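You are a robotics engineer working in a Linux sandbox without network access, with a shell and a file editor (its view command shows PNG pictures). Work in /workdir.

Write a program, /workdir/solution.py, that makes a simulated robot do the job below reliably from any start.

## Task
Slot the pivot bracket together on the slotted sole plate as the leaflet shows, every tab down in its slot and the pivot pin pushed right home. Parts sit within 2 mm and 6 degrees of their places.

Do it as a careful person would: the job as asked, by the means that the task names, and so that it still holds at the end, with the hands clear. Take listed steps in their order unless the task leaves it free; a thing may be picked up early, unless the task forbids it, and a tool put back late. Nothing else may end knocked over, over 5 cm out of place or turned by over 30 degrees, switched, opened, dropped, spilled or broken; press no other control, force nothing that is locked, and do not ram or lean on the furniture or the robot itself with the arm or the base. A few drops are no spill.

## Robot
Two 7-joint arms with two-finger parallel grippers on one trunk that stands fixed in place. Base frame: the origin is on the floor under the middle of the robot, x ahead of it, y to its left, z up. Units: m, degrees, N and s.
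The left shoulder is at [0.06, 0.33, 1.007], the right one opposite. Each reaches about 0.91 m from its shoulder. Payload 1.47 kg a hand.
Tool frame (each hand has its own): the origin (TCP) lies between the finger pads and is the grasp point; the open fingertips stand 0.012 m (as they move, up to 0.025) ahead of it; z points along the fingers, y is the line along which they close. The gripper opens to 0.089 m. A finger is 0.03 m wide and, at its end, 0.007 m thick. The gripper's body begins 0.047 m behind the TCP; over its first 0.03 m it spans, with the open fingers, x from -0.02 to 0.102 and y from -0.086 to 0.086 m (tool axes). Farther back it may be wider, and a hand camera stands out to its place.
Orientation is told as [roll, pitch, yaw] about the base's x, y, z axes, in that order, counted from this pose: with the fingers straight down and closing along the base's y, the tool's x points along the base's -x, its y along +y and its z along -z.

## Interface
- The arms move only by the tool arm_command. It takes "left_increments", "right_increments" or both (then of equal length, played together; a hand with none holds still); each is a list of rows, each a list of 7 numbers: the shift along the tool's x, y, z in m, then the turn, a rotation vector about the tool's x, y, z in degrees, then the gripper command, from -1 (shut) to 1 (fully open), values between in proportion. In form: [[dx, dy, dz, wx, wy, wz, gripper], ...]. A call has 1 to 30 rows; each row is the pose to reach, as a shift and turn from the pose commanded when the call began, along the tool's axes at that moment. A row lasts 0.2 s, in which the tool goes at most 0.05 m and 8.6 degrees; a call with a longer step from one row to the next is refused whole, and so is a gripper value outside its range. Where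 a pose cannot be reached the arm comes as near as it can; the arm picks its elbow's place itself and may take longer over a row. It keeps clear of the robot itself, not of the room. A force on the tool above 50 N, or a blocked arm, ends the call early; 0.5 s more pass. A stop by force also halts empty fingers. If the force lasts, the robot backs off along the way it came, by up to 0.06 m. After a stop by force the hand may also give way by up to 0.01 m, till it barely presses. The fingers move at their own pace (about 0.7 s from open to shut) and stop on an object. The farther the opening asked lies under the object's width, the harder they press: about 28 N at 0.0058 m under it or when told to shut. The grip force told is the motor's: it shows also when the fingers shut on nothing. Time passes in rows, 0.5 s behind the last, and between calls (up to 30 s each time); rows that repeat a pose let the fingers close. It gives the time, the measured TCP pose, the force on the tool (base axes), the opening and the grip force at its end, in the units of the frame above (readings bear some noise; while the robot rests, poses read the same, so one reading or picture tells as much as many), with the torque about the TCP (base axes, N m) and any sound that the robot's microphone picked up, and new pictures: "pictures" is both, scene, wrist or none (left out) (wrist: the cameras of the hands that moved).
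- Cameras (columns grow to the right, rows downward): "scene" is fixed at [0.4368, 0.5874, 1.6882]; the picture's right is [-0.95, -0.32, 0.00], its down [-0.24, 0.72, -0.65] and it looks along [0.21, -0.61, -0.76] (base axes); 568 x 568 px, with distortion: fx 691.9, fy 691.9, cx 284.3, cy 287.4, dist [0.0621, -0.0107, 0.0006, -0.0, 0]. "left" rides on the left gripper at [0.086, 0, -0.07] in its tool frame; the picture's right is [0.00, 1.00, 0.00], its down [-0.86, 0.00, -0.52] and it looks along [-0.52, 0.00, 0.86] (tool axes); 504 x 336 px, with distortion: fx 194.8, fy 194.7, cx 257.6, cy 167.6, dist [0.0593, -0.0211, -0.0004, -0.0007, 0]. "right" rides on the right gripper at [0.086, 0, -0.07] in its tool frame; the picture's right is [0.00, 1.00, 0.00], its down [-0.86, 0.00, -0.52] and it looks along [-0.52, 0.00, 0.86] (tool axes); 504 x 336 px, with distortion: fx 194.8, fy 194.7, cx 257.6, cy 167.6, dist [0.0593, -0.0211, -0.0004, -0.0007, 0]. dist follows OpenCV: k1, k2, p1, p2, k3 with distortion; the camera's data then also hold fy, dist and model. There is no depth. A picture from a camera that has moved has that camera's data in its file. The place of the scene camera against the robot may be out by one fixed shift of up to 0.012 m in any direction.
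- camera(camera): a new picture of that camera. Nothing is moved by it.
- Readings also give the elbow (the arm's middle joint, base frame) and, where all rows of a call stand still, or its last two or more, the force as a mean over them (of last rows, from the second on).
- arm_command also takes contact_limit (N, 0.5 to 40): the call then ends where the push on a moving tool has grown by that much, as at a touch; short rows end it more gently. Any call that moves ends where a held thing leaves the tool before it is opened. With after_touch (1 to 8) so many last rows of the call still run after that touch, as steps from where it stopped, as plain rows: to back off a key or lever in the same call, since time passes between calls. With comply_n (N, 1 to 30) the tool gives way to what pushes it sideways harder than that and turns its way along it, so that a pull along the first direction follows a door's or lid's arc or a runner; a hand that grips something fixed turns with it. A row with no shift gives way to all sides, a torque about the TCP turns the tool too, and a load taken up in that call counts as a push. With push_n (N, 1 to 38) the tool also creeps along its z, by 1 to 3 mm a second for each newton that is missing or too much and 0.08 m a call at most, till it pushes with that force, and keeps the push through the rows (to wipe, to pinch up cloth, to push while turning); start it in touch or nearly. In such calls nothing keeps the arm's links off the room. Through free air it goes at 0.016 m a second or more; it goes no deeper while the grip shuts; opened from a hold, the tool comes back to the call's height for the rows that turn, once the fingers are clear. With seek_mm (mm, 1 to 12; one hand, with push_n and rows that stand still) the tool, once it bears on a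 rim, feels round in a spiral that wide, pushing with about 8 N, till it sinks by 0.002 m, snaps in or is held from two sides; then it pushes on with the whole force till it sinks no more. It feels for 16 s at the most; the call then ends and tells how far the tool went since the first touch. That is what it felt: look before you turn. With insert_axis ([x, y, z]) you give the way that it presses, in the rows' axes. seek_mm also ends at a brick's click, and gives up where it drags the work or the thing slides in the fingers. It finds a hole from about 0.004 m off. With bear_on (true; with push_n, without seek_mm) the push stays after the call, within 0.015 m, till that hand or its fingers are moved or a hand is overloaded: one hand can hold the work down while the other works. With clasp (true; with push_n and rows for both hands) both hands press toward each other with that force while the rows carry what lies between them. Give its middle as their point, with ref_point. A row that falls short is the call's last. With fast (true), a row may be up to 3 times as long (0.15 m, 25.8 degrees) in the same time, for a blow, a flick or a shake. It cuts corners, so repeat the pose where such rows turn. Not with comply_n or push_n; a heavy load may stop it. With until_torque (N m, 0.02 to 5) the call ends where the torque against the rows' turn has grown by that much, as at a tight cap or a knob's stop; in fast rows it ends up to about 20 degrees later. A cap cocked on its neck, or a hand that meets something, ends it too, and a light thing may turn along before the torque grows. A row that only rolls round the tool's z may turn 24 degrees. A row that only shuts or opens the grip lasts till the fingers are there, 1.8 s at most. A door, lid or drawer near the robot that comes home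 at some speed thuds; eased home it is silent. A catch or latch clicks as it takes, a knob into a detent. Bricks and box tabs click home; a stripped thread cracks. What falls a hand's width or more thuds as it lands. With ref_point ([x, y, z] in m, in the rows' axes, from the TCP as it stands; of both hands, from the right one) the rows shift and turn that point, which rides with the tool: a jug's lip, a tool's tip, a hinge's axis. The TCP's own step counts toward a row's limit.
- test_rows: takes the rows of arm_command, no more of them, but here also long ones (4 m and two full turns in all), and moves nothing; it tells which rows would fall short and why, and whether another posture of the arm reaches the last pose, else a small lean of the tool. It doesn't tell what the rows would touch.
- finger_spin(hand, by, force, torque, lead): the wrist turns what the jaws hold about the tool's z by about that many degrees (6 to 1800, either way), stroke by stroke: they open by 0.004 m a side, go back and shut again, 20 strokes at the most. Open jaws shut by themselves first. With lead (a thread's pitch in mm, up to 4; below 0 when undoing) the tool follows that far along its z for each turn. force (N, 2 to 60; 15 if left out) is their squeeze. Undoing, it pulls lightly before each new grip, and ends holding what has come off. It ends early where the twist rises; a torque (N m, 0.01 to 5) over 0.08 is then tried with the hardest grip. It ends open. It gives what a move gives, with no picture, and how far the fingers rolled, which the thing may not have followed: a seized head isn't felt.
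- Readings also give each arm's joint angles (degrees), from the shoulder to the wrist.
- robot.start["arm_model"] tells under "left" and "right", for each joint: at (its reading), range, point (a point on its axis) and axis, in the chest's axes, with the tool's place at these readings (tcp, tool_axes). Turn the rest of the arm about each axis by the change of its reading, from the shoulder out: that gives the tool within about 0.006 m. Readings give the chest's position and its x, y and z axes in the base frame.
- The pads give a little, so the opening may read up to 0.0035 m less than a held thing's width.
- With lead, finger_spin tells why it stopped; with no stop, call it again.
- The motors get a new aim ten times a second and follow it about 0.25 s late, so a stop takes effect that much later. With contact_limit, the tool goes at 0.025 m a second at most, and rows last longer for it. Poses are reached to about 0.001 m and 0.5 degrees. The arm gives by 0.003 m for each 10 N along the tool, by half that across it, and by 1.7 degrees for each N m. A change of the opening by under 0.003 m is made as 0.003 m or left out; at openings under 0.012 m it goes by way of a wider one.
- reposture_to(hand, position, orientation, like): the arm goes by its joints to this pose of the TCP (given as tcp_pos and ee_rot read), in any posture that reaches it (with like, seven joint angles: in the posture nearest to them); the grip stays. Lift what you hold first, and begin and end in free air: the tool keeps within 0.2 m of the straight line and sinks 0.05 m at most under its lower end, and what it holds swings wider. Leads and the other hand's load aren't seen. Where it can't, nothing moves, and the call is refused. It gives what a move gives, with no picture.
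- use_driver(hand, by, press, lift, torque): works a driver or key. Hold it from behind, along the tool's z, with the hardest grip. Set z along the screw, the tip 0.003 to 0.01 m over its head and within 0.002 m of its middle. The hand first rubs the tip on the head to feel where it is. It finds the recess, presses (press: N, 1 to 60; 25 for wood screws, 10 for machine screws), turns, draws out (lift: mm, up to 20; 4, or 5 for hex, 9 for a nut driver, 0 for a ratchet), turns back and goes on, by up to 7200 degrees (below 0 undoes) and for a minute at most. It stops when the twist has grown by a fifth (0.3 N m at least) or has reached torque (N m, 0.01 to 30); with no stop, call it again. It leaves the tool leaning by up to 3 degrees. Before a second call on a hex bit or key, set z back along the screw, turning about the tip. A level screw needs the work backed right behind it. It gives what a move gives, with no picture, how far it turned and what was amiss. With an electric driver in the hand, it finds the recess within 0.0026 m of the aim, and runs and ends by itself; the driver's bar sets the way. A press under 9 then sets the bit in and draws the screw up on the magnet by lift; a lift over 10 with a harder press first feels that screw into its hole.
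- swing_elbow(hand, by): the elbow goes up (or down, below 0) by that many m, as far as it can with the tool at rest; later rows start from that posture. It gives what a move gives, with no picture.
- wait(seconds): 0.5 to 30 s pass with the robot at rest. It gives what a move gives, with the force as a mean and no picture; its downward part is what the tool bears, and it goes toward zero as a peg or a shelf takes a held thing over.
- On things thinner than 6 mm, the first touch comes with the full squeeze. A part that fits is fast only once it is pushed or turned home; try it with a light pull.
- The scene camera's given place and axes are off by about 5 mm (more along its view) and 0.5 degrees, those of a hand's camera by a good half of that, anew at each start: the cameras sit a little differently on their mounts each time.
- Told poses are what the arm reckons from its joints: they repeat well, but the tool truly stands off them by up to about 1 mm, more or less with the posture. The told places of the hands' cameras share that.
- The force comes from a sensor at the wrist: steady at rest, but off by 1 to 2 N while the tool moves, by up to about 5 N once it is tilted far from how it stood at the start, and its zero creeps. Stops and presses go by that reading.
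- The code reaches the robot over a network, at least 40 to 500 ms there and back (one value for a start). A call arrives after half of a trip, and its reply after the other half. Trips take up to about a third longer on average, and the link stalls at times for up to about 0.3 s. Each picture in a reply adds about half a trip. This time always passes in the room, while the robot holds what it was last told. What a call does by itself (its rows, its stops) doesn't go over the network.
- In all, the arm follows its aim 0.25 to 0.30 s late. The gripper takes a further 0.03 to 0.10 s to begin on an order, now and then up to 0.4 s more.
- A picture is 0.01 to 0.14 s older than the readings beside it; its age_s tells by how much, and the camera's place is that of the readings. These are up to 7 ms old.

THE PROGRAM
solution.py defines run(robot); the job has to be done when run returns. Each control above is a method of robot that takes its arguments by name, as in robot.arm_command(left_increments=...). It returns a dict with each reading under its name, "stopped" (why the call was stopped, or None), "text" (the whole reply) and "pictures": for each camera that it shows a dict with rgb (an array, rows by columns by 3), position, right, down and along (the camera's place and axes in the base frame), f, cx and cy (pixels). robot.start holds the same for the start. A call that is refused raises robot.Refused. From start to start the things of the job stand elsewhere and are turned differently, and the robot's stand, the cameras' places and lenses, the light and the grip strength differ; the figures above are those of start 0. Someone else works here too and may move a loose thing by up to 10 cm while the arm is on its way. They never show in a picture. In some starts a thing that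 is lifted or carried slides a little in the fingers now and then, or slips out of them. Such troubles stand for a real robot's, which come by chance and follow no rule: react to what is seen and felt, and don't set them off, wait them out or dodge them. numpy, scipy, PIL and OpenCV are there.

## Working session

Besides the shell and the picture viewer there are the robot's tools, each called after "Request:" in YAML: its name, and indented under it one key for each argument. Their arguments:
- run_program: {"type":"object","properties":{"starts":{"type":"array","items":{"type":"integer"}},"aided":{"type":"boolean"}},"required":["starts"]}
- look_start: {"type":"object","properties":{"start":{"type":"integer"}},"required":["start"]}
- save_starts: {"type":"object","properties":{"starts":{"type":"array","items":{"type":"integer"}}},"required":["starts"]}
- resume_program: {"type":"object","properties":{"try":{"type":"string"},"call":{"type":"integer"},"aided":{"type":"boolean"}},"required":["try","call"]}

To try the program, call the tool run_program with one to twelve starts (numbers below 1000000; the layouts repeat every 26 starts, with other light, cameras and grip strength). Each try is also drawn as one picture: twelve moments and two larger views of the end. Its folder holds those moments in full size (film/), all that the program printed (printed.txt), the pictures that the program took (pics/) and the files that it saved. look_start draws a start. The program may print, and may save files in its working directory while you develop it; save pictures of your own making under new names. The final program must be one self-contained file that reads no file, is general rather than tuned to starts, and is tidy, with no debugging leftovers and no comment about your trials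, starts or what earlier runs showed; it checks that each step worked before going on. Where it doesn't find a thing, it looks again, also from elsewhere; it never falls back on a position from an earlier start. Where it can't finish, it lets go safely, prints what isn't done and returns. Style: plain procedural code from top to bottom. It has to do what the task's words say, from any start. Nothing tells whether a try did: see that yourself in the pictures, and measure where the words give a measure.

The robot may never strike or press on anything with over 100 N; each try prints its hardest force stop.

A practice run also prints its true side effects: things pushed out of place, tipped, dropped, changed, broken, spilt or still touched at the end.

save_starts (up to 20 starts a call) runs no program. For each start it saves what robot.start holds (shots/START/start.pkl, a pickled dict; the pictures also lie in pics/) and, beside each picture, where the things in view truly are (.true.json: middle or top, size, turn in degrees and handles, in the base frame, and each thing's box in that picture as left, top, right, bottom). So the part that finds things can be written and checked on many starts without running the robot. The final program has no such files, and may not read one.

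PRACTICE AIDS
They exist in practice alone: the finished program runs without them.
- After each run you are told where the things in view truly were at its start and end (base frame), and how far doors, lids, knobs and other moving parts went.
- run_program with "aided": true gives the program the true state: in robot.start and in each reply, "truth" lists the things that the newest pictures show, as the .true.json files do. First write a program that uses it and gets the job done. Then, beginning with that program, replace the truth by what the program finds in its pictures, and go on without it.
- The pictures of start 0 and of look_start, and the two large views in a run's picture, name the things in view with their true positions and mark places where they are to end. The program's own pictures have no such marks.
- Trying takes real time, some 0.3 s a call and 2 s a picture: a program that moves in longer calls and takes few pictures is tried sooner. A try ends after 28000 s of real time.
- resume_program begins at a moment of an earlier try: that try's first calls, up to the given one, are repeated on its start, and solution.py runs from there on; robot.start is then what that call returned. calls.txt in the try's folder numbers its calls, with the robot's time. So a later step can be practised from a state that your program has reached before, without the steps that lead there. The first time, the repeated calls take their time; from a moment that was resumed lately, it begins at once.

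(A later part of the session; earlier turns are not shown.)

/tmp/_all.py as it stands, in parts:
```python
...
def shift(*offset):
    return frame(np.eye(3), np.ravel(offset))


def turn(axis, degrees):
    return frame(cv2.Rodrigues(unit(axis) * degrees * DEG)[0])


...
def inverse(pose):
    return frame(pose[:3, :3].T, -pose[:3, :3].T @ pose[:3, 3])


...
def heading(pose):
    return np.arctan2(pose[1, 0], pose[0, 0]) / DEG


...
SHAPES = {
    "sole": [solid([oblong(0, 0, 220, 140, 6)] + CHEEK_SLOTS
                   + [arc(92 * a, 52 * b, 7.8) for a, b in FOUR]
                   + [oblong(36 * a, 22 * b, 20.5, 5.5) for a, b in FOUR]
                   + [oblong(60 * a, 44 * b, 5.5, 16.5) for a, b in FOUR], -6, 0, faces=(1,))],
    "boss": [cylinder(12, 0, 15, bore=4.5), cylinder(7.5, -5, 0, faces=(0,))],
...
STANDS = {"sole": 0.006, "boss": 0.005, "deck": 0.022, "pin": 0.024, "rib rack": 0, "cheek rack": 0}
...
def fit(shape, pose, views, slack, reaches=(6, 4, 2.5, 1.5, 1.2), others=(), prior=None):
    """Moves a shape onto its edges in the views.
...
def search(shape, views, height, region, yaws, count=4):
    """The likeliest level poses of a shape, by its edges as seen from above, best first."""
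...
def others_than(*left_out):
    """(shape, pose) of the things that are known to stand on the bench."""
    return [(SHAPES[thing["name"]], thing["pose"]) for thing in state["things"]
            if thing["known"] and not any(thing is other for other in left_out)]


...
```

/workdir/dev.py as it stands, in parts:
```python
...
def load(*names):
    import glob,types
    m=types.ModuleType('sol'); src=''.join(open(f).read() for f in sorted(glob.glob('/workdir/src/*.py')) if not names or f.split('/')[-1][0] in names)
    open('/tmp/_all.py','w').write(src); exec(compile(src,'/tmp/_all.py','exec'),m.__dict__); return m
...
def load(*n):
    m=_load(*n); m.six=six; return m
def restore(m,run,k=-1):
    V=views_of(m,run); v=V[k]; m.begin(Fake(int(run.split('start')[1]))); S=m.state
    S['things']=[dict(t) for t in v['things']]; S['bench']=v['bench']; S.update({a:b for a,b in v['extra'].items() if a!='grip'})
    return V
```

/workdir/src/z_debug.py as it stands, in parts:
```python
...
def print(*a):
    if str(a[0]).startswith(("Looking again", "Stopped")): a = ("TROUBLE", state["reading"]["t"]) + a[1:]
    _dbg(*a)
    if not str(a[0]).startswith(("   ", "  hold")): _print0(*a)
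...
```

```bash
cd /workdir && n=$(grep -n -m1 "TROUBLE" runs/035_start22/log.txt | cut -d: -f1); sed -n "$((n-5)),$((n+1))p" runs/035_start22/log.txt | cut -c1-250; grep -h "contact_limit': 4" runs/03[35]*/log.txt | cut -c1-90 | awk '{print $2,$6,$7,$8,$9,$10}' | tr '\n' ';'; cat > q.py <<'EOF'
from dev import *
import glob
m=load(*"abcdefghy")
for run in ['035_start16','033_start21','035_start8','035_start23']:
    V=restore(m,run,17); S=m.state; views=V[:16]
    mounts={v['hand']:m.inverse(v['tool'])@v['pose'] for v in V[17:]}
    for v in views: v['pose']=v['tool']@mounts[v['hand']]
    S['things']=[t for t in S['things'] if t['name'] not in('pin','pin cradle','boss')]
    others=m.others_than()
    poses=m.search(m.PIN_PLAN,views,S['bench']+m.STANDS['pin'],m.BENCH_AREA,range(0,360,2),8)
    mid=m.shift(-.022,0,0); poses+=[p@mid@m.turn(m.Z,180)@m.inverse(mid) for p in poses]
    print(run)
    for k,p in enumerate(poses):
        if all(np.linalg.norm(p[:2,3]-o[:2,3])>0.04 for _,o in others):
            f=m.fit(m.SHAPES['pin'],p,views,m.LEVEL,(4,2.5,1.5),others)
            sh=m.SHAPES['pin']+m.SHAPES['pin cradle']; g=m.fit(sh,p,views,m.LEVEL,(4,2.5,1.5),others)
            print('  ',k,f['pose'][:2,3].round(3),round(m.heading(f['pose'])),round(f['match'],2),f['count'],'| with cradle',round(g['match'],2),g['count'])
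EOF
python3 q.py
```

```text
       147.1 r n4 [0.57  0.095 0.818] e[-0.3  0.6 -0.1] a0.1 F[0.0, -0.1, 0.1] T[0.0, 0.01, 0.0] w35.5 q7 0 el-0.19 s0.591 q6 61 pred 60 -0.17  
       149.5 r n4 [0.57  0.095 0.951] e[-0.5  0.5  0.8] a0.1 F[0.1, 0.3, 0.3] T[-0.05, 0.02, 0.0] w35.5 q7 0 el-0.19 s0.619 q6 79 pred 79 -0.18  
       157.0 l n18 [ 0.668 -0.     0.79 ] e[-0.5  0.1  0.3] a0.3 F[-1.4, 3.2, 1.1] T[-0.3, -0.09, -0.23] w0.0 q7 -3 el0.22 s0.481 q6 -10 pred -9 0.22  
       158.8 l n1 [ 0.668 -0.     0.766] e[ 0.2 -0.6  8.2] a0.3 F[-1.5, 3.3, 1.4] T[-0.31, -0.07, -0.24] w0.0 q7 -2 el0.21 s0.485 q6 -11 pred -12 0.21 {'contact_limit': 4} stopped in row 1 (left hand): the force on the tool changed by as much as was 
         >> stopped in row 1 (left hand) the force on the tool changed by as much as was asked; the commanded pose now lies on the row's line, as far along as the tool got
TROUBLE 158.8 a fingertip did not find its hole in the sole plate
       160.4 l n4 [ 0.668 -0.001  0.819] e[-0.4  0.5 -0.7] a0.0 F[-1.4, 3.2, 1.0] T[-0.32, -0.1, -0.22] w0.0 q7 -2 el0.22 s0.478 q6 -7 pred -6 0.22  
l 0.765] e[ 0.1 -0.5 3.7];r -0.109 0.765] e[-0.4 0. 3.;l 0.766] e[0.2 0.1 2.7] a0.3;r -0.145 0.766] e[-0.3 0.7 2.7];l 0.765] e[ 0.1 -0.1 3.3];r -0.026 0.765] e[ 0.4 -0.7;l 0.765] e[ 0.4 -0.2 3.6];r -0.132 0.765] e[0.1 0. 2.8];l 0.765] e[0.2 0.6 2.6] a0.4;r -0.135 0.765] e[-0.3 -0.5 2.8];l 0.766] e[0.5 0.4 2.8] a0.2;r -0.151 0.766] e[-0.3 -0.2 1.7];l 0.766] e[-0.1 0. 1.9] a0.3;r -0.127 0.766] e[-0.9 -0.4 2.8];l -0. 0.766] e[ 0.2 -0.6;l -0.011 0.766] e[-0. 0.2 2.5];r -0.196 0.766] e[-0.6 -0.9 2.2];l 0.764] e[-0.3 -0.6 4.4] a0.5;r -0.156 0.764] e[-0.6 0.7 3.7];l 0.764] e[-0.4 0.6 4. ];r -0.097 0.764] e[0.1 0.1 3.1];l 0.766] e[ 0.5 -0.1 2.5];r -0.151 0.766] e[ 0.3 -0.;l 0.765] e[-0.1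 0.2 3.4] a0.3;r -0.026 0.765] e[ 0.4 -0.;l 0.766] e[-0.3 0.6 2.9] a0.3;r -0.146 0.766] e[0.4 0.1 2.6];l -0.11 0.765] e[-0.1 -0.3 3.4];r -0.181 0.765] e[-0.5 0.4 2.8];035_start16
   0 [0.8 0.4] 0 0.48 407 | with cradle 0.42 549
   1 [0.72 0.4 ] -179 0.44 460 | with cradle 0.37 605
   2 [0.76 0.4 ] -176 0.34 403 | with cradle 0.47 556
   3 [0.76 0.4 ] 0 0.42 435 | with cradle 0.41 584
   4 [0.73 0.4 ] -179 0.37 446 | with cradle 0.38 576
   5 [0.74 0.4 ] -179 0.39 448 | with cradle 0.38 580
   6 [0.79 0.4 ] 0 0.42 445 | with cradle 0.37 591
   7 [0.78 0.4 ] 0 0.39 439 | with cradle 0.36 595
   8 [0.76 0.4 ] -176 0.34 403 | with cradle 0.47 556
   9 [0.76 0.4 ] 0 0.42 435 | with cradle 0.41 584
   10 [0.8 0.4] 0 0.48 407 | with cradle 0.42 549
   11 [0.72 0.4 ] -179 0.44 460 | with cradle 0.37 605
   12 [0.78 0.4 ] 0 0.4 439 | with cradle 0.38 596
   13 [0.79 0.4 ] 0 0.42 445 | with cradle 0.37 591
   14 [0.74 0.4 ] -179 0.39 448 | with cradle 0.38 580
   15 [0.73 0.4 ] -179 0.4 445 | with cradle 0.37 575
033_start21
   0 [0.72 0.4 ] 180 0.32 454 | with cradle 0.26 590
   1 [0.8 0.4] 3 0.33 404 | with cradle 0.35 536
   2 [0.76 0.4 ] -176 0.35 402 | with cradle 0.27 541
   3 [ 0.58 -0.31] -90 0.6 965 | with cradle 0.55 1378
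   4 [0.77 0.4 ] 0 0.45 430 | with cradle 0.3 573
   5 [0.64 0.4 ] -94 0.34 344 | with cradle 0.34 485
   6 [0.74 0.4 ] -180 0.29 441 | with cradle 0.25 572
   7 [0.74 0.4 ] -180 0.29 443 | with cradle 0.24 571
   8 [0.77 0.4 ] 0 0.45 430 | with cradle 0.3 573
   9 [0.76 0.4 ] -176 0.31 407 | with cradle 0.24 546
   10 [0.8 0.4] 3 0.34 404 | with cradle 0.35 536
   11 [ 0.58 -0.27] 89 0.39 902 | with cradle 0.36 1243
   12 [0.72 0.4 ] 180 0.32 454 | with cradle 0.26 590
   13 [0.64 0.45] 88 0.4 380 | with cradle 0.36 586
   14 [0.79 0.4 ] 3 0.33 419 | with cradle 0.28 575
   15 [0.78 0.4 ] 4 0.33 428 | with cradle 0.27 591
035_start8
   0 [0.72 0.35] -178 0.38 506 | with cradle 0.33 660
   1 [0.8  0.35] 0 0.44 412 | with cradle 0.37 558
   2 [0.72 0.41] -180 0.4 449 | with cradle 0.26 600
   3 [0.8  0.41] 0 0.45 391 | with cradle 0.39 531
   4 [0.76 0.35] -178 0.38 410 | with cradle 0.34 555
   5 [0.76 0.41] 180 0.45 410 | with cradle 0.25 545
   6 [ 0.58 -0.36] -91 0.61 887 | with cradle 0.53 1250
   7 [0.76 0.41] 0 0.4 429 | with cradle 0.34 569
   8 [0.76 0.35] -1 0.43 478 | with cradle 0.35 666
   9 [0.76 0.35] -178 0.31 418 | with cradle 0.3 562
   10 [0.77 0.41] 0 0.4 432 | with cradle 0.32 574
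   11 [0.76 0.41] 180 0.45 410 | with cradle 0.25 545
   12 [0.8  0.35] 0 0.45 412 | with cradle 0.38 558
   13 [0.8  0.41] 0 0.45 391 | with cradle 0.39 531
   14 [ 0.58 -0.32] 90 0.37 838 | with cradle 0.33 1125
   15 [0.72 0.41] -180 0.38 449 | with cradle 0.31 601
035_start23
   0 [0.72 0.4 ] 178 0.43 442 | with cradle 0.25 591
   1 [0.8 0.4] -1 0.51 408 | with cradle 0.32 541
   2 [0.76 0.4 ] -180 0.51 413 | with cradle 0.3 534
   3 [0.77 0.4 ] 0 0.41 433 | with cradle 0.28 575
   4 [ 0.58 -0.31] -91 0.66 1010 | with cradle 0.59 1406
   5 [0.75 0.4 ] 179 0.39 439 | with cradle 0.27 577
   6 [0.74 0.4 ] 179 0.35 441 | with cradle 0.27 570
   7 [0.79 0.4 ] 0 0.4 432 | with cradle 0.28 584
   8 [0.77 0.4 ] 1 0.43 429 | with cradle 0.25 577
   9 [0.76 0.4 ] -180 0.51 413 | with cradle 0.3 534
   10 [0.8 0.4] -1 0.51 408 | with cradle 0.32 541
   11 [0.72 0.4 ] 178 0.43 440 | with cradle 0.25 595
   12 [ 0.58 -0.27] 89 0.43 953 | with cradle 0.4 1282
   13 [0.79 0.4 ] 0 0.4 432 | with cradle 0.28 584
   14 [0.78 0.4 ] 0 0.38 432 | with cradle 0.26 590
   15 [0.75 0.4 ] 179 0.39 439 | with cradle 0.27 577
```

```bash
cd /workdir && wc -l src/*.py && cat build.sh && cat src/a_geom.py src/b_shapes.py
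```

```text
    90 src/a_geom.py
   147 src/b_shapes.py
   321 src/c_see.py
   395 src/d_move.py
   217 src/e_find.py
   144 src/e_search.py
   220 src/f_plan.py
   234 src/g_handle.py
   111 src/h_plate.py
   131 src/y_main.py
    55 src/z_debug.py
  2065 total
cd /workdir
if [ "$1" = final ]; then cat src/[a-y]_*.py | grep -v '# DBG$' > solution.py; else cat src/[a-z]_*.py > solution.py; fi
[ -n "$2" ] && cat "$2" >> solution.py
python3 -m pyflakes solution.py 2>/dev/null; python3 -c "import solution"
"""Slots the pivot bracket together on its sole plate.

Order of the leaflet: sole plate, four bosses, two long ribs, two cross ribs,
deck, two cheeks, pivot pin. The parts are found by fitting their outlines to
the pictures of the hand cameras, and are felt into their slots.
Lengths are in m unless a name or comment says mm; poses are 4 x 4 matrices.
"""
import heapq
import itertools

import cv2
import numpy as np
from scipy.ndimage import distance_transform_edt
from scipy.optimize import least_squares, linear_sum_assignment
from scipy.spatial import ConvexHull, cKDTree
from scipy.spatial.transform import Rotation

MM = 0.001
DEG = np.pi / 180
X, Y, Z = np.eye(3)


# ---------------------------------------------------------------- poses

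def unit(v):
    v = np.asarray(v, float)
    return v / np.maximum(np.linalg.norm(v, axis=-1, keepdims=True), 1e-12)


def frame(axes, origin=(0, 0, 0)):
    pose = np.eye(4)
    pose[:3, :3], pose[:3, 3] = axes, origin
    return pose


def shift(*offset):
    return frame(np.eye(3), np.ravel(offset))


def turn(axis, degrees):
    return frame(cv2.Rodrigues(unit(axis) * degrees * DEG)[0])


def twist(six):
    """The pose for a shift (first three) and a rotation vector (last three)."""
    return frame(cv2.Rodrigues(np.array(six[3:], float))[0], six[:3])


def untwist(pose):
    return np.r_[pose[:3, 3], Rotation.from_matrix(pose[:3, :3]).as_rotvec()]


def inverse(pose):
    return frame(pose[:3, :3].T, -pose[:3, :3].T @ pose[:3, 3])


def carry(pose, points):
    return np.asarray(points, float) @ pose[:3, :3].T + pose[:3, 3]


def apart(a, b):
    """Distance (m) and angle (degrees) between two poses."""
    six = untwist(inverse(a) @ b)
    return np.linalg.norm(six[:3]), np.linalg.norm(six[3:]) / DEG


def heading(pose):
    return np.arctan2(pose[1, 0], pose[0, 0]) / DEG


def tilt_of(pose):
    return np.arccos(np.clip(pose[2, 2], -1, 1)) / DEG


def flat_pose(x, y, z, yaw):
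    return shift(x, y, z) @ turn(Z, yaw)


def levelled(pose, height):
    return flat_pose(*pose[:2, 3], height, heading(pose))


def between(a, b, share):
    six = untwist(inverse(a) @ b)
    return a @ twist(six * share)


def raised(pose, height):
    return shift(0, 0, height) @ pose


# ---------------------------------------------------------------- shapes of the kit
# A solid is an outline (mm) drawn out along a third axis; a shape is a list of solids.

LYING = np.eye(3)
STANDING = np.array([X, Z, -Y]).T
END_ON = np.array([Y, Z, X]).T
CELL = 0.25


def arc(x, y, radius, start=0, end=360):
    steps = max(3, int(abs(end - start) / 15))
    angles = np.linspace(start, end, steps + 1)[:steps + (end - start != 360)] * DEG
    return list(zip(x + radius * np.cos(angles), y + radius * np.sin(angles)))


def oblong(x, y, length, width, corner=0):
    a, b = length / 2 - corner, width / 2 - corner
    corners = [(x + a, y + b), (x - a, y + b), (x - a, y - b), (x + a, y - b)]
    if not corner:
        return corners
    return [p for k, c in enumerate(corners) for p in arc(*c, corner, 90 * k, 90 * k + 90)]


def mirrored(half):
    return half + [(-u, v) for u, v in half[::-1]]


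def solid(loops, low, high, axes=LYING, round_=None, faces=(0, 1)):
    """Samples a solid's edges and draws its section, for fitting, sight lines and clearances."""
    loops = [np.array(loop, float) for loop in loops]
    points, tangents = [], []
    for loop in loops:
        steps = np.roll(loop, -1, 0) - loop
        ways = unit(steps)
        for start, step, way, before in zip(loop, steps, ways, np.roll(ways, 1, 0)):
            length = np.linalg.norm(step)
            sharp = way @ before < 0.8
            if sharp and high - low > 3:
                for share in (0.3, 0.5, 0.7):
                    points.append([*start, low + share * (high - low)])
                    tangents.append(Z)
            if sharp and length < 3:
                continue
            count = max(1, round(length / (2.5 if length < 40 else 4)))
            for share, face in itertools.product((np.arange(count) + 0.5) / count, faces):
                points.append([*(start + share * step), (low, high)[face]])
                tangents.append([*way, 0])
    corner = loops[0].min(0) - 1
    size = np.ceil((loops[0].max(0) + 1 - corner) / CELL).astype(int)
    section = np.zeros(size[::-1], np.uint8)
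    for k, loop in enumerate(loops):
        cv2.fillPoly(section, [np.round((loop - corner) / CELL * 16).astype(np.int32)], int(k == 0), shift=4)
    return dict(place=frame(axes), corner=corner, section=cv2.erode(section, np.ones((3, 3), np.uint8)) > 0,
                distance=cv2.distanceTransform(1 - section, cv2.DIST_L2, 5) * CELL,
                low=np.r_[loops[0].min(0), low], high=np.r_[loops[0].max(0), high], round=round_,
                points=np.array(points) @ axes.T * MM, tangents=np.array(tangents) @ axes.T)


def cylinder(radius, low, high, axes=LYING, bore=0, faces=(0, 1)):
    loops = [arc(0, 0, radius)] + ([arc(0, 0, bore)] if bore else [])
    return solid(loops, low, high, axes, radius, faces)


def block(x, y, z):
    """A box from its three ranges (mm)."""
    return solid([oblong(np.mean(x), np.mean(y), x[1] - x[0], y[1] - y[0])], *z, faces=(1,))


def moved(shape, pose):
    return [dict(body, place=pose @ body["place"], points=carry(pose, body["points"]),
                 tangents=body["tangents"] @ pose[:3, :3].T) for body in shape]


def at_mm(x, y, z, yaw=0):
    return flat_pose(x * MM, y * MM, z * MM, yaw)


FOUR = [(1, 1), (-1, 1), (-1, -1), (1, -1)]
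CHEEK_SLOTS = [oblong(20 * s, 0, 5.5, 30.5) for s in (1, -1)]
SHAPES = {
    "sole": [solid([oblong(0, 0, 220, 140, 6)] + CHEEK_SLOTS
                   + [arc(92 * a, 52 * b, 7.8) for a, b in FOUR]
                   + [oblong(36 * a, 22 * b, 20.5, 5.5) for a, b in FOUR]
                   + [oblong(60 * a, 44 * b, 5.5, 16.5) for a, b in FOUR], -6, 0, faces=(1,))],
    "boss": [cylinder(12, 0, 15, bore=4.5), cylinder(7.5, -5, 0, faces=(0,))],
    "long rib": [solid([mirrored([(26, 0), (26, -3.5), (27.5, -5), (44.5, -5), (46, -3.5), (46, 0), (80, 0),
                                  (80, 40), (64.3, 40), (62.8, 38.5), (62.8, 19.7), (57.2, 19.7),
                                  (57.2, 38.5), (55.7, 40), (48, 40), (48, 43.5), (46.5, 45), (33.5, 45),
                                  (32, 43.5), (32, 40)])], -2.5, 2.5, STANDING)],
    "cross rib": [solid([mirrored([(17.7, 0), (19.2, 1.5), (19.2, 20.3), (24.8, 20.3), (24.8, 1.5), (26.3, 0),
                                   (36, 0), (36, -3.5), (37.5, -5), (50.5, -5), (52, -3.5), (52, 0), (58, 0),
                                   (58, 10), (32, 40)])], -2.5, 2.5, STANDING)],
    "deck": [solid([oblong(0, 0, 150, 60, 4)] + CHEEK_SLOTS
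                   + [oblong(40 * a, 22 * b, 16.5, 5.5) for a, b in FOUR], 0, 6)],
    "cheek": [solid([[(-26, 0), (-15, 0), (-15, -48.5), (-13.5, -50), (13.5, -50), (15, -48.5), (15, 0), (26, 0)]
                     + arc(0, 30, 26, 0, 180), arc(0, 30, 8.4)], -2.5, 2.5, STANDING)],
    "pin": [cylinder(8, -65, 0, END_ON, faces=(0,)), cylinder(12, 0, 23.5, END_ON)],
    "rib rack": [block((-65, 65), y, (0, 20)) for y in ((-95, -78), (-72, -28), (-22, 22), (28, 72), (78, 95))],
    "cheek rack": [block((-75, 75), y, (0, 28)) for y in ((-22, -3), (3, 22))],
    "deck stand": [block((-60, 60), (-17, 17), (-22, 0))],
    "pin cradle": [block(x, y, (-24, 2)) for x in ((-62, -54), (-12, -4)) for y in ((-13, -9), (9, 13))],
}
PIN_PLAN = [solid([[(-66, -8), (0, -8), (0, -12), (24, -12), (24, 12), (0, 12), (0, 8), (-66, 8)]], -1, 0, faces=(1,))]

# Height of each thing's origin over the bench as it is laid out, and what belongs with it there.
STANDS = {"sole": 0.006, "boss": 0.005, "deck": 0.022, "pin": 0.024, "rib rack": 0, "cheek rack": 0}
WITH_IT = {"rib rack": [("cross rib", at_mm(0, -75, 11)), ("cross rib", at_mm(0, -25, 11)),
                        ("long rib", at_mm(0, 25, 11)), ("long rib", at_mm(0, 75, 11))],
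           "cheek rack": [("cheek", at_mm(-43, 0, 56)), ("cheek", at_mm(43, 0, 56))],
           "deck": [("deck stand", at_mm(0, 0, 0))], "pin": [("pin cradle", at_mm(0, 0, 0))]}

# Where the parts go, in the frame of the sole plate's top face, in the leaflet's order.
SEATS = {"boss": [at_mm(92 * a, 52 * b, 0) for a, b in FOUR],
         "long rib": [at_mm(0, 22, 0), at_mm(0, -22, 0)],
         "cross rib": [at_mm(60, 0, 0, 90), at_mm(-60, 0, 0, 90)],
         "deck": [at_mm(0, 0, 40)],
         "cheek": [at_mm(20, 0, 46, 90), at_mm(-20, 0, 46, 90)],
         "pin": [at_mm(22.5, 0, 76), at_mm(-22.5, 0, 76, 180)]}
NEEDED = {"boss": 4, "long rib": 2, "cross rib": 2, "deck": 1, "cheek": 2, "pin": 1}
# Each part's centre of mass in its own frame.
MIDDLES = {name: np.array(point) * MM for name, point in (
    ("sole", (0, 0, -3)), ("boss", (0, 0, 7.5)), ("long rib", (0, 0, 19)), ("cross rib", (0, 0, 18)),
    ("deck", (0, 0, 3)), ("cheek", (0, 0, 6)), ("pin", (-13, 0, 0)))}
# A boss comes to rest upright, on the edges of spigot and flange, on its side or upside down.
BOSS_TILTS = np.array([0, 42, 90, 180])


def outline(name):
    return np.vstack([body["points"] for body in SHAPES[name]])


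def twins(name, pose):
    """The poses in which the part is just the same."""
    return [pose @ turn(Z, yaw) for yaw in range(0, 360, {"boss": 15, "pin": 360}.get(name, 180))]


def resting(name, spot, attitude):
    """The pose of a part that is turned like the attitude and rests on this spot."""
    pose = frame(attitude[:3, :3]) @ shift(-MIDDLES[name])
    return shift(spot - carry(pose, outline(name))[:, 2].min() * Z) @ pose


def resting_boss(spot, yaw, tilt):
    """The pose of a boss that rests on this spot with its top tilted toward the yaw."""
    return resting("boss", spot, turn(Z, yaw) @ turn(Y, tilt))
```

```bash
cd /workdir && cat src/f_plan.py
```

```text
# ---------------------------------------------------------------- choosing a hold

PLAY = 0.012    # by which the fingers stand wider than the part that they come to or leave
# How far each part is lifted out of its rack, and how far short of its seat it is brought before it is felt in.
LIFTS = {"boss": 0.012, "long rib": 0.02, "cross rib": 0.02, "deck": 0.012, "cheek": 0.028, "pin": 0.02}
STANDOFFS = {"boss": 0.011, "long rib": 0.011, "cross rib": 0.047, "deck": 0.011, "cheek": 0.057, "pin": 0.074}


def make_hold(tips, width, cost, tilt=0, along=0):
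    """A hold from the pose of the fingertips in the part's frame; the tool leans by the tilt in the plane of its pads."""
    return dict(tool=tips @ turn(Y, tilt) @ shift(along * MM, 0, -finger_tip(width * MM)), width=width * MM, cost=cost)


def usual_holds(name):
    most = {"boss": 50, "long rib": 30, "cross rib": 10, "deck": 15, "cheek": 35, "pin": 15}[name]
    for tilt in range(0, most + 1, 5):
        sin, tan = np.sin(tilt * DEG), np.tan(tilt * DEG)
        x, z, along, width = {"boss": (0, 2.5 + (15 - tilt / 5) * sin, tilt / 5, 24),
                              "long rib": (12 * tan, 14 + 15 * sin, 0, 5),
                              "cross rib": (10 * tan, 19 + 15 * sin, 0, 5),
                              "deck": (0, -12 - 5 * sin, 0, 60),
                              "cheek": (14 * tan, 14 + 15 * sin, 0, 5),
                              "pin": (18.5, -14, 0, 24)}[name]
        yield make_hold(at_mm(x, 0, z, 180 * (name == "pin")) @ DOWN, width, (tilt / 25) ** 2, tilt, along)


def spare_holds(name):
    """Holds for a part that lies astray: off its middle, less deep, or by the edges of one that lies flat."""
    face_on = turn(X, 90)
    for tilt in (0, 15, -15, 30, -30):
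        corner, cost = -15 * np.sign(tilt), (tilt / 20) ** 2
        if name in ("long rib", "cross rib"):
            for x in (0, 42, -42) if abs(tilt) < 30 else ():
                yield make_hold(at_mm(x, 0, 14 + 15 * abs(np.sin(tilt * DEG))) @ DOWN, 5, cost + 0.5 + abs(x) / 40, tilt)
        if name == "deck":
            for x, z in itertools.product((0, 30, -30), (-4, 0.8)):
                yield make_hold(at_mm(x, 0, z) @ DOWN, 60, cost + 1 + abs(x) / 20 + z / 5, tilt, -corner)
        if name == "pin":
            for yaw in (180, 0):
                yield make_hold(at_mm(18.5, 0, -9 + 15 * abs(np.sin(tilt * DEG)), yaw) @ DOWN, 24, cost + 1.5 - yaw / 180, tilt)
        edges = {"long rib": [(0, 20, 0, 40), (39, 20, 0, 50), (-39, 20, 0, 50)], "cross rib": [(0, 20, 0, 40)],
                 "cheek": [(0, 12, 90, 52), (0, -18, 90, 30)]}.get(name, ())
        for (x, z, yaw, width), flip, depth in itertools.product(edges, (0, 180), (7, 1.7)):
            tips = at_mm(x, depth, z) @ face_on @ turn(Z, yaw + flip) @ DOWN
            yield make_hold(tips, width, cost + 1 + abs(x) / 20 + (z < 0) / 2 - depth / 7, tilt, -corner)


def cramped_holds():
    """Holds for a boss that stands far off or close to other things, in fine steps."""
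    for tilt, along, z, yaw in itertools.product((-20, -10, *np.arange(0, 20, 2.5), *range(20, 61, 10)), (0, 9, -9), (3, 7), (0, 5, 10)):
        rise = (15 - along * np.sign(tilt)) * abs(np.sin(tilt * DEG))
        if along * tilt >= 0:
            yield make_hold(at_mm(0, 0, z + rise, yaw) @ DOWN, 24, (tilt / 40) ** 2 + abs(along) / 12 + z / 10, tilt, along)


def holds(part):
    return [*usual_holds(part["name"]), *(spare_holds(part["name"]) if part["astray"] else ())]


def before_seat(name, goal, distance):
    """The part's pose so far short of its goal: the pin goes in along its axis, all else from above."""
    return goal @ shift(distance * (X if name == "pin" else Z))


def room_cost(tool, opening, things):
    """How tight it is for the hand to come to this pose; infinite where it would touch something."""
    points = carry(tool, hand_points(opening))
    room = fence_room(points)
    for back in (0, 0.015, 0.03, 0.05):
        room = min(room, clearance(points + back * way_up(tool), things, 0.008))
        if room < 0.0012:
            return np.inf
    return 2 * max(0, 1 - room / 0.006) ** 2


def cheapest(hand, poses, hold, way_out, things, since=None):
    """Of these poses of a part, the one in which the hand holds it most easily: (cost, pose).

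    since: the tool pose from which the hand comes, without its wrist flipping over.
    """
    tools = [pose @ hold["tool"] for pose in poses]
    costs = [arm_cost(hand, [tool, way_out(pose) @ hold["tool"]]) if tilt_of(tool) > 118 else np.inf
             for pose, tool in zip(poses, tools)]
    best = (np.inf, 0)
    for k in np.argsort(costs):
        if costs[k] < best[0] and (since is None or tilt_of(since) > 160
                                   or all(wrist_and_elbow(hand, tool)[0] > 6 for tool in swing(hand, since, tools[k], 0))):
            best = min(best, (costs[k] + room_cost(tools[k], hold["width"] + PLAY, things), k))
    return best[0], poses[best[1]]


def best_pick(hand, part, hold, poses=None, since=None):
    return cheapest(hand, poses or twins(part["name"], part["pose"]), hold,
                    lambda pose: raised(pose, LIFTS[part["name"]]), others_than(part), since)


def best_goal(hand, part, hold, goals, since=None):
    name = part["name"]
    return cheapest(hand, [twin for goal in goals for twin in twins(name, goal)], hold,
                    lambda pose: before_seat(name, pose, STANDOFFS[name]), others_than(part), since)


def ways_to(part, goals, choices=None):
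    """For each goal, the easiest way to bring the part there with one hand, or None."""
    best = [None] * len(goals)
    for hold, hand in itertools.product(sorted(choices or holds(part), key=lambda hold: hold["cost"]), HANDS):
        bounds = np.array([way["cost"] if way else np.inf for way in best])
        if (hold["cost"] < bounds).any():
            cost, pose = best_pick(hand, part, hold)
            cost += hold["cost"]
            for n in np.flatnonzero(cost < bounds):
                last, goal = best_goal(hand, part, hold, [goals[n]], pose @ hold["tool"])
                if cost + last < bounds[n]:
                    best[n] = dict(cost=cost + last, part=part, hand=hand, hold=hold, pose=pose, goal=goal)
    return [way and dict(way, cost=way["cost"] + 3 * apart(way["pose"], way["goal"])[0]) for way in best]


def easiest(ways):
    return min(filter(None, ways), key=lambda way: way["cost"], default=None)


def shared_ways(parts, goals):
    """Ways (or None) that share the goals out, so that no part is left with too hard a one."""
    ways = [ways_to(part, goals) for part in parts]
    costs = np.reshape([[way["cost"] ** 2 if way else 1e4 for way in row] for row in ways], (len(parts), len(goals)))
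    return [ways[row][col] for row, col in zip(*linear_sum_assignment(costs))]


def hands_apart(give, take):
    """Whether one hand can come to its hold on a part, and the other then leave its own, without touching."""
    giver, taker = (carry(hold["tool"], hand_points(hold["width"] + PLAY)) for hold in (give, take))
    ways = [-take["tool"][:3, 2], give["tool"][:3, 2]]
    tree = cKDTree(giver)
    return all(tree.query(taker[::2] + back * way, distance_upper_bound=0.008)[0].min() > 0.008
               for way in ways for back in (0, 0.015, 0.03, 0.05))


def meeting_poses(giver, part, give, take):
    """(cost, pose of the part) for the places at which the hands can meet over the bench, leaning toward each other."""
    a, b = give["tool"][:3, 2], take["tool"][:3, 2]
    across, down = unit(a - b) * (1 if giver == "right" else -1), unit(a + b)
    attitude = frame(np.array([Y, -Z, -X]).T @ np.array([across, down, np.cross(across, down)]))
    for yaw, out, height in itertools.product((0, 25, -25), (0, 20), (0.08, 0.11, 0.14, 0.17)):
        pose = (shift(0.62, sole_pose()[1, 3], state["bench"] + height) @ turn(Z, yaw) @ turn(Y, -out)
                @ attitude @ shift(-MIDDLES[part["name"]]))
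        yield 5 * height + sum(arm_cost(hand, [pose @ hold["tool"], pose @ hold["tool"] @ shift(0, 0, -0.08)])
                               for hand, hold in ((giver, give), (other_hand(giver), take))), pose


def is_open(name, goal):
    """Whether no loose part lies where one of this kind is to go."""
    strays = [(SHAPES[part["name"]], part["pose"]) for part in state["things"]
              if part["astray"] and part["known"] and part["seat"] is None and part["name"] != name]
    return all(distances(carry(before_seat(name, goal, back), outline(name)), strays, 0.004).min() > 0.003
               for back in np.arange(0, STANDOFFS[name] + 0.02, 0.01))


def relay_way(part, goals):
    """The easiest way to lift a part with one hand and to hand it to the other, which seats it; or None."""
    name, things, best = part["name"], others_than(part), None
    picks = {hand: [(hold, *best_pick(hand, part, hold)) for hold in holds(part)] for hand in HANDS}
    puts = {hand: [(hold, *best_goal(hand, part, hold, goals)) for hold in holds(part)] for hand in HANDS}
    pairs = [(give["cost"] + first + take["cost"] + last, hand, give, pose, take, goal) for hand in HANDS
             for give, first, pose in picks[hand] for take, last, goal in puts[other_hand(hand)] if first + last < np.inf]
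    for cost, hand, give, pose, take, goal in sorted(pairs, key=lambda pair: pair[0]):
        for twin in twins(name, np.eye(4)) if not best or cost + 0.4 < best["cost"] else ():
            turned = dict(take, tool=twin @ take["tool"])
            if give["tool"][:3, 2] @ turned["tool"][:3, 2] > 0.6 or not hands_apart(give, turned):
                continue
            for more, meeting in sorted(meeting_poses(hand, part, give, turned), key=lambda entry: entry[0]):
                if cost + more < (best["cost"] if best else np.inf) and all(
                        clearance(carry(meeting @ hold["tool"], hand_points(hold["width"] + PLAY)), things) > 0.025
                        for hold in (give, turned)):
                    best = dict(cost=cost + more, part=part, hand=hand, hold=give, pose=pose, meeting=meeting,
                                second=turned, goal=goal @ twin)
    return best


def free_spots(part, allowed=lambda spot: True):
    """The nearest spots on the bench with room to set the part down and to take it again."""
    others, room = others_than(part), 0.021 + np.linalg.norm(outline(part["name"]) - MIDDLES[part["name"]], axis=1).max()
    spots = [np.array([x, y, state["bench"]]) for x in np.arange(0.55, 0.76, 0.02)
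             for y in sole_pose()[1, 3] + np.arange(-0.26, 0.27, 0.02)]
    spots.sort(key=lambda spot: np.linalg.norm(spot - part["pose"][:3, 3]) + 0.5 * spot[0])
    return list(itertools.islice((spot for spot in spots if allowed(spot) and spot[1] > state["side_fence"] + 0.12
                                  and distances(spot + np.outer([0.005, 0.02], Z), others, room).min() >= room), 4))


def fetching_way(boss, allowed=lambda spot: True):
    """The easiest way to bring an upright boss to a free spot on the bench, or None."""
    goals = [resting_boss(spot, 0, 0) for spot in free_spots(boss, allowed)]
    return easiest(ways_to(boss, goals)) or easiest(ways_to(boss, goals, list(cramped_holds())))


def standing_way(boss):
    """The easiest way to stand a fallen boss on the bench or else to lay it so that this can be done next, or None."""
    tilt, spots = tilt_of(boss["pose"]), free_spots(boss)
    poses = twins("boss", boss["pose"]) if tilt > 179 else [boss["pose"]]
    for new_tilt in (0, 90):
        best = None
        for lean, flip, hand in itertools.product(sorted(range(-55, 56, 5), key=abs), (0, 180), HANDS):
            leans = np.array([lean, lean - tilt + new_tilt])
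            heights = np.array([carry(resting_boss(np.zeros(3), 0, either), MIDDLES["boss"])[2] for either in (tilt, new_tilt)])
            depth = min(0.007, *((heights - 0.0018 - 0.015 * np.abs(np.sin(leans * DEG))) / np.cos(leans * DEG)))
            cost = np.square(leans / 40).sum()
            if np.abs(leans).max() > 55 or depth < -0.003 or best and cost > best["cost"]:
                continue
            hold = make_hold(shift(MIDDLES["boss"]) @ turn(Y, lean - tilt) @ turn(Z, flip) @ DOWN @ shift(0, 0, depth), 24, cost)
            first, pose = best_pick(hand, boss, hold, poses)
            if first < np.inf and spots:
                goals = [resting_boss(spot, bearing(hand, spot) + yaw, new_tilt) for spot in spots
                         for yaw in (range(90, 271, 15) if new_tilt else range(0, 360, 15))]
                last, goal = best_pick(hand, boss, hold, goals, pose @ hold["tool"])
                if cost + first + last < (best["cost"] if best else np.inf):
                    best = dict(cost=cost + first + last, part=boss, hand=hand, hold=hold, pose=pose, goal=goal)
        if best:
            return best
    return None
```

```bash
cd /workdir && cat src/g_handle.py
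```

```text
# ---------------------------------------------------------------- picking up and putting in

UNITS = np.array([MM, MM, MM, DEG, DEG, DEG])
STIFFNESS = np.array([4, 4, 4, 0.8, 0.8, 0.8])    # of the arm, in N per mm and N m per degree
BEARABLE = np.array([3, 3, 3, 0.3, 0.3, 0.3])     # N and N m that do not yet shift the sole plate
# The quick and the slow sweep that find a part's slots: which of its six freedoms, and by how many mm or degrees.
SWEEPS = {"boss": ((0, 1.3), (1, 1.3)), "long rib": ((1, 1), (5, 0.6)), "cross rib": ((1, 1), (5, 0.7)),
          "deck": ((1, 1), (5, 0.6)), "cheek": ((3, 1.3), (5, 1.2)), "pin": ((0, 1.5), (1, 1.5))}


def grip(hand, part, pose, hold):
    """Brings the fingers round a part that has this pose and shuts them; the pads centre and square it."""
    grasp = pose @ hold["tool"]
    set_fingers({hand: hold["width"] + PLAY})
    move(hand, [backed_off(grasp, 0.035)])
    if follow(hand, [grasp], contact_limit=6) and apart(tool_pose(hand), grasp)[0] > 0.002:
        raise RuntimeError("the fingers met something on their way to the " + part["name"])
    set_fingers({hand: 0})
    if abs(finger_gap(hand) - hold["width"]) > 0.002:
        raise RuntimeError("the fingers missed the " + part["name"])
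    off = untwist(inverse(tool_pose(hand)) @ grasp) * [1, 0, 1, 0, 1, 0]
    state["held"][hand], state["grip"][hand] = (part, twist(off) @ inverse(hold["tool"])), finger_gap(hand)


def take(way):
    """Goes over the part, makes sure that it is still there, and grips it."""
    part, hand, hold, pose = way["part"], way["hand"], way["hold"], way["pose"]
    name, things = part["name"], others_than()
    print("   == " + name, hand, np.round(pose[:3, 3], 3), "lean", round(180 - tilt_of(pose @ hold["tool"])), "w", hold["width"], "cost %.1f" % way["cost"], "to", np.round(way["goal"][:3, 3], 3))  # DBG
    park(*HANDS)
    for height in np.arange(0.05, 0.15, 0.01):
        over = within_reach(hand, backed_off(pose @ hold["tool"], height))
        if clearance(carry(over, hand_points(FULL_OPENING)), things) > 0.008:
            break
    state["opening"][hand] = FULL_OPENING
    travel(hand, over)
    level = flat_pose(*pose[:3, 3], heading(pose))
    starts = [shift(0.003 * aside) @ level for aside in ([0 * X, X, -X, Y, -Y] if name == "boss" else [0 * X])]
    found = best_fit(moved(SHAPES[name], inverse(level) @ pose), starts, [look(hand)], (3, 3, 0.7, 0, 0, 2 * (name != "boss")),
                     others_than(part), (4, 2.5, 1.5, 1.2))
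    print("   part fit", name, round(found["match"], 2), found["count"], six(level, found["pose"]))  # DBG
    lose(part)
    if found["match"] < (0.35 if part["astray"] else 0.48):
        raise RuntimeError("the %s is not where it was" % name)
    part["pose"] = levelled(found["pose"], level[2, 3]) @ inverse(level) @ pose
    grip(hand, part, part["pose"], hold)


def let_go(hand):
    state["held"].pop(hand, None)
    set_fingers({hand: min(finger_gap(hand) + PLAY, FULL_OPENING)})
    move(hand, [within_reach(hand, backed_off(tool_pose(hand), 0.045))], step=0.015)


def wrench_on(hand):
    return np.array([state["reading"][hand + "_force"], state["reading"][hand + "_torque"]])


def feel_in(hand, goal, way_out, tare, patience, drops_home=False):
    """Works the held part to its goal in short steps, led by the force; whether it got there.

    Poses are kept as offsets from the goal, in mm and degrees, with z along the way out. While the
    part sinks it gives way to what touches it; where it bears on a rim it is swept to and fro.
    A part that drops home by itself is there as soon as it has entered.
    """
    part, in_hand = state["held"][hand]
    out = way_out @ goal[:3, :3]
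    lean = twist(np.r_[0, 0, 0, unit(np.cross(Z, out)) * np.arccos(np.clip(out[2], -1, 1))])
    goal, in_hand = goal @ lean, in_hand @ lean
    quick, slow = np.zeros((2, 6))
    (first, quick[first]), (second, slow[second]) = SWEEPS[part["name"]]
    unswept = (quick == 0) & (slow == 0) & (np.arange(6) < 2)
    aim = untwist(inverse(goal) @ tool_pose(hand) @ in_hand) / UNITS
    middle, level, stuck = np.zeros(6), np.inf, 0
    while True:
        now = untwist(inverse(goal) @ tool_pose(hand) @ in_hand) / UNITS
        force, torque = (wrench_on(hand) - tare) @ goal[:3, :3]
        push = np.r_[force, torque + np.cross(carry(inverse(goal), tool_pose(hand)[:3, 3]) - now[:3] * MM, force)]
        level, stuck = (now[2], 0) if now[2] < level - 0.4 else (level, stuck + 1)
        print("      feel", stuck, np.round(now, 1), np.round(push[:3], 1), np.round(push[3:], 2))  # DBG
        deep = now[2] < 2.3
        if deep and drops_home:
            return True
        home = deep and stuck > 0 and push[2] > 4
        over = home or stuck > patience + 4 * deep or now[2] < -6
        wanted, limit = middle, BEARABLE.copy()
        if over:
            limit[:] = 0
        elif stuck > 2 and not deep:
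            size, phase = min(0.7 + stuck / 50, 1.8), 2 * np.pi * (stuck - 2)
            wanted = middle + size * (quick * np.sin(phase / 13) + slow * np.sin(phase / 47))
        elif np.linalg.norm(force) > 1.3:
            limit[:2] = 0
            middle[unswept] = now[unswept]
        error = (wanted - now) * (np.abs(wanted - now) > [0.25, 0.25, 0, 0, 0, 0])
        new = aim + np.clip(0.7 * error, (push - limit) / STIFFNESS, (push + limit) / STIFFNESS)
        press = 0.5 if over else 5.5 if deep or stuck % 13 == 2 else 3.2
        new[2] = aim[2] + (push[2] - press) / 2.5 if stuck or over else now[2] - np.clip(now[2] + 0.5, 1.2, 3)
        stopped = send({hand: [goal @ twist(new * UNITS) @ inverse(in_hand)]}, goal @ twist(aim * UNITS) @ inverse(in_hand))
        if stopped:
            raise RuntimeError("the %s could not be put in (%s)" % (part["name"], stopped.split(";")[0]))
        if over:
            return home
        aim = new


def set_down(hand, goal, lift):
    """Carries the held part to a place on the bench or in its rack and leaves it there."""
    part, in_hand = state["held"][hand]
    carry_to(hand, raised(goal, LIFTS[part["name"]]) @ inverse(in_hand), lift)
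    feel_in(hand, goal, Z, wrench_on(hand), 20)
    part.update(pose=goal, known=True)
    let_go(hand)


def watch(watcher):
    """A picture by one hand's camera of what the other one holds."""
    view, hand = look(watcher), other_hand(watcher)
    mask_lumps(view, tool_pose(hand), gripper_lumps(finger_gap(hand)))
    return view


def side_views(hand):
    """A picture of the held part's face by the other hand's camera, if that hand has room."""
    watcher, pose = other_hand(hand), held_pose(hand)
    face = pose[:3, 0 if state["held"][hand][0]["name"] == "boss" else 1]
    busy = cKDTree(carry(tool_pose(hand), moving_points(hand)))
    things, points = others_than(), hand_points(FULL_OPENING)
    options = []
    for distance, out, swing_by in itertools.product((0.24, 0.3), (70, 60, 50), (0, 20, -20, 40, -40)):
        tool = shift(pose[:3, 3]) @ turn(Z, swing_by) @ shift(-pose[:3, 3]) @ gaze(watcher, pose[:3, 3], distance, 0, out)
        placed = carry(tool, points)
        if (arm_cost(watcher, [tool]) < np.inf and clearance(placed, things) > 0.02
                and fence_room(placed) > 0.06 and busy.query(placed[::3])[0].min() > 0.06):
            sight = unit(pose[:3, 3] - (tool @ MOUNT)[:3, 3])
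            options.append((min(abs(sight @ face), 0.55) - distance - abs(swing_by) / 400, tool))
    if not options:
        return []
    state["opening"][watcher] = FULL_OPENING
    travel(watcher, max(options, key=lambda option: option[0])[1])
    view = watch(watcher)
    park(watcher)
    view["pose"] = sole_pose() @ inverse(fit_work([view])) @ view["pose"]
    return [view]


def measure_hold(hand, views):
    """Finds out from the hand's own picture and these views how the part sits in the fingers, as it may have slid."""
    part, pads = state["held"][hand][0], tool_pose(hand) @ shift(0, 0, 0.015)
    at_pads = inverse(pads) @ held_pose(hand)
    starts = [backed_off(pads, -down) @ turn(Y, tilt) for down in (0, 0.005, 0.01) for tilt in (0, 6, -6)]
    found = best_fit(moved(SHAPES[part["name"]], at_pads), starts, views + [look(hand)], (6, 0.5, 6, 0.2, 6, 0.3), others_than())
    print("  hold", part["name"], len(views), round(found["match"], 2), found["count"], six(held_pose(hand), found["pose"] @ at_pads))  # DBG
    if found["match"] > 0.4:
        state["held"][hand] = (part, inverse(tool_pose(hand)) @ found["pose"] @ at_pads)


def hand_over(way):
    """Holds the part up for the other hand, which takes it."""
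    giver, taker, part = way["hand"], other_hand(way["hand"]), way["part"]
    carry_to(giver, way["meeting"] @ inverse(state["held"][giver][1]), LIFTS[part["name"]])
    state["opening"][taker] = FULL_OPENING
    travel(taker, held_pose(giver) @ way["second"]["tool"] @ shift(0, 0, -0.08))
    measure_hold(giver, [watch(taker)])
    grip(taker, part, held_pose(giver), way["second"])
    let_go(giver)
    park(giver)


def line_up(hand, seat):
    """Looks at the held part and the plate together and sets the part just before its seat; gives the goal."""
    (part, in_hand), view = state["held"][hand], look(hand)
    name = part["name"]
    held = fit(SHAPES[name], held_pose(hand), [view], (3, 1, 3, 0.2, 3, 0.3), (6, 4, 2.5, 1.5, 1.2))
    print("   held fit", name, round(held["match"], 2), held["count"], six(held_pose(hand), held["pose"]))  # DBG
    in_hand = shift(0, (inverse(tool_pose(hand)) @ held["pose"] - in_hand)[1, 3], 0) @ in_hand
    state["held"][hand] = (part, in_hand)
    put_sole(levelled(fit_work([view]), sole_pose()[2, 3]))
    ready = before_seat(name, sole_pose() @ seat, STANDOFFS[name])
    distance, angle = apart(held_pose(hand), ready)
    if distance > 0.0015 or angle > 0.8:
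        move(hand, [ready @ inverse(in_hand)], step=0.005)
    return sole_pose() @ seat


def put_in(hand, goal):
    """Carries the held part to its seat, feels it home, lets go and checks that it sits."""
    part, in_hand = state["held"][hand]
    name, seat = part["name"], inverse(sole_pose()) @ goal
    way_out = (before_seat(name, goal, 1) - goal)[:3, 3]
    carry_to(hand, before_seat(name, goal, STANDOFFS[name]) @ inverse(in_hand), LIFTS[name])
    tare = wrench_on(hand)
    for attempt in range(3):
        if attempt or part["astray"] and name != "boss":
            measure_hold(hand, side_views(hand))
        goal = line_up(hand, seat)
        if feel_in(hand, goal, way_out, tare, 4, name == "boss"):
            break
        measure_hold(hand, side_views(hand))
        if feel_in(hand, goal, way_out, tare, 60, name == "boss"):
            break
        move(hand, [shift(way_out * (STANDOFFS[name] - (held_pose(hand) - goal)[:3, 3] @ way_out)) @ tool_pose(hand)], 0.003)
    else:
        raise RuntimeError("the %s would not go in" % name)
    print("   in", name, hand, attempt, six(goal, held_pose(hand)))  # DBG
    part.update(pose=goal, seat=seat, known=True)
    let_go(hand)
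    check_seat(part, way_out, look(hand))


def carry_out(way):
    """Takes a part and brings it to its goal, which is its seat or else a spot on the bench."""
    take(way)
    hand = way["hand"]
    if "meeting" in way:
        hand_over(way)
        hand = other_hand(hand)
    if is_on_plate(way["goal"][:3, 3]):
        put_in(hand, way["goal"])
    else:
        set_down(hand, way["goal"], LIFTS[way["part"]["name"]])


def check_seat(part, way_out, view):
    """A glance at the part that was just seated and at the bosses; any doubt calls for a look from all round."""
    slack = (4, 0.5, 0.5, 0.5, 2, 2) if part["name"] == "pin" else (0.5, 0.5, 4, 2, 2, 0.5)
    found = fit(SHAPES[part["name"]], part["pose"], [view], slack, (5, 3, 2, 1.5, 1.2), others_than(part))
    shares = [brass_share(view, boss["pose"], others_than(boss)) for boss in things_named("boss") if boss["seat"] is not None]
    print("   seat fit", part["name"], round(found["match"], 2), found["count"], six(part["pose"], found["pose"]), [s if s is None else round(s, 2) for s in shares])  # DBG
    if (found["match"] < 0.45 or (found["pose"] - part["pose"])[:3, 3] @ way_out > 0.002
            or any(share is not None and share < 0.2 for share in shares)):
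        state["work_in_doubt"] = True
```

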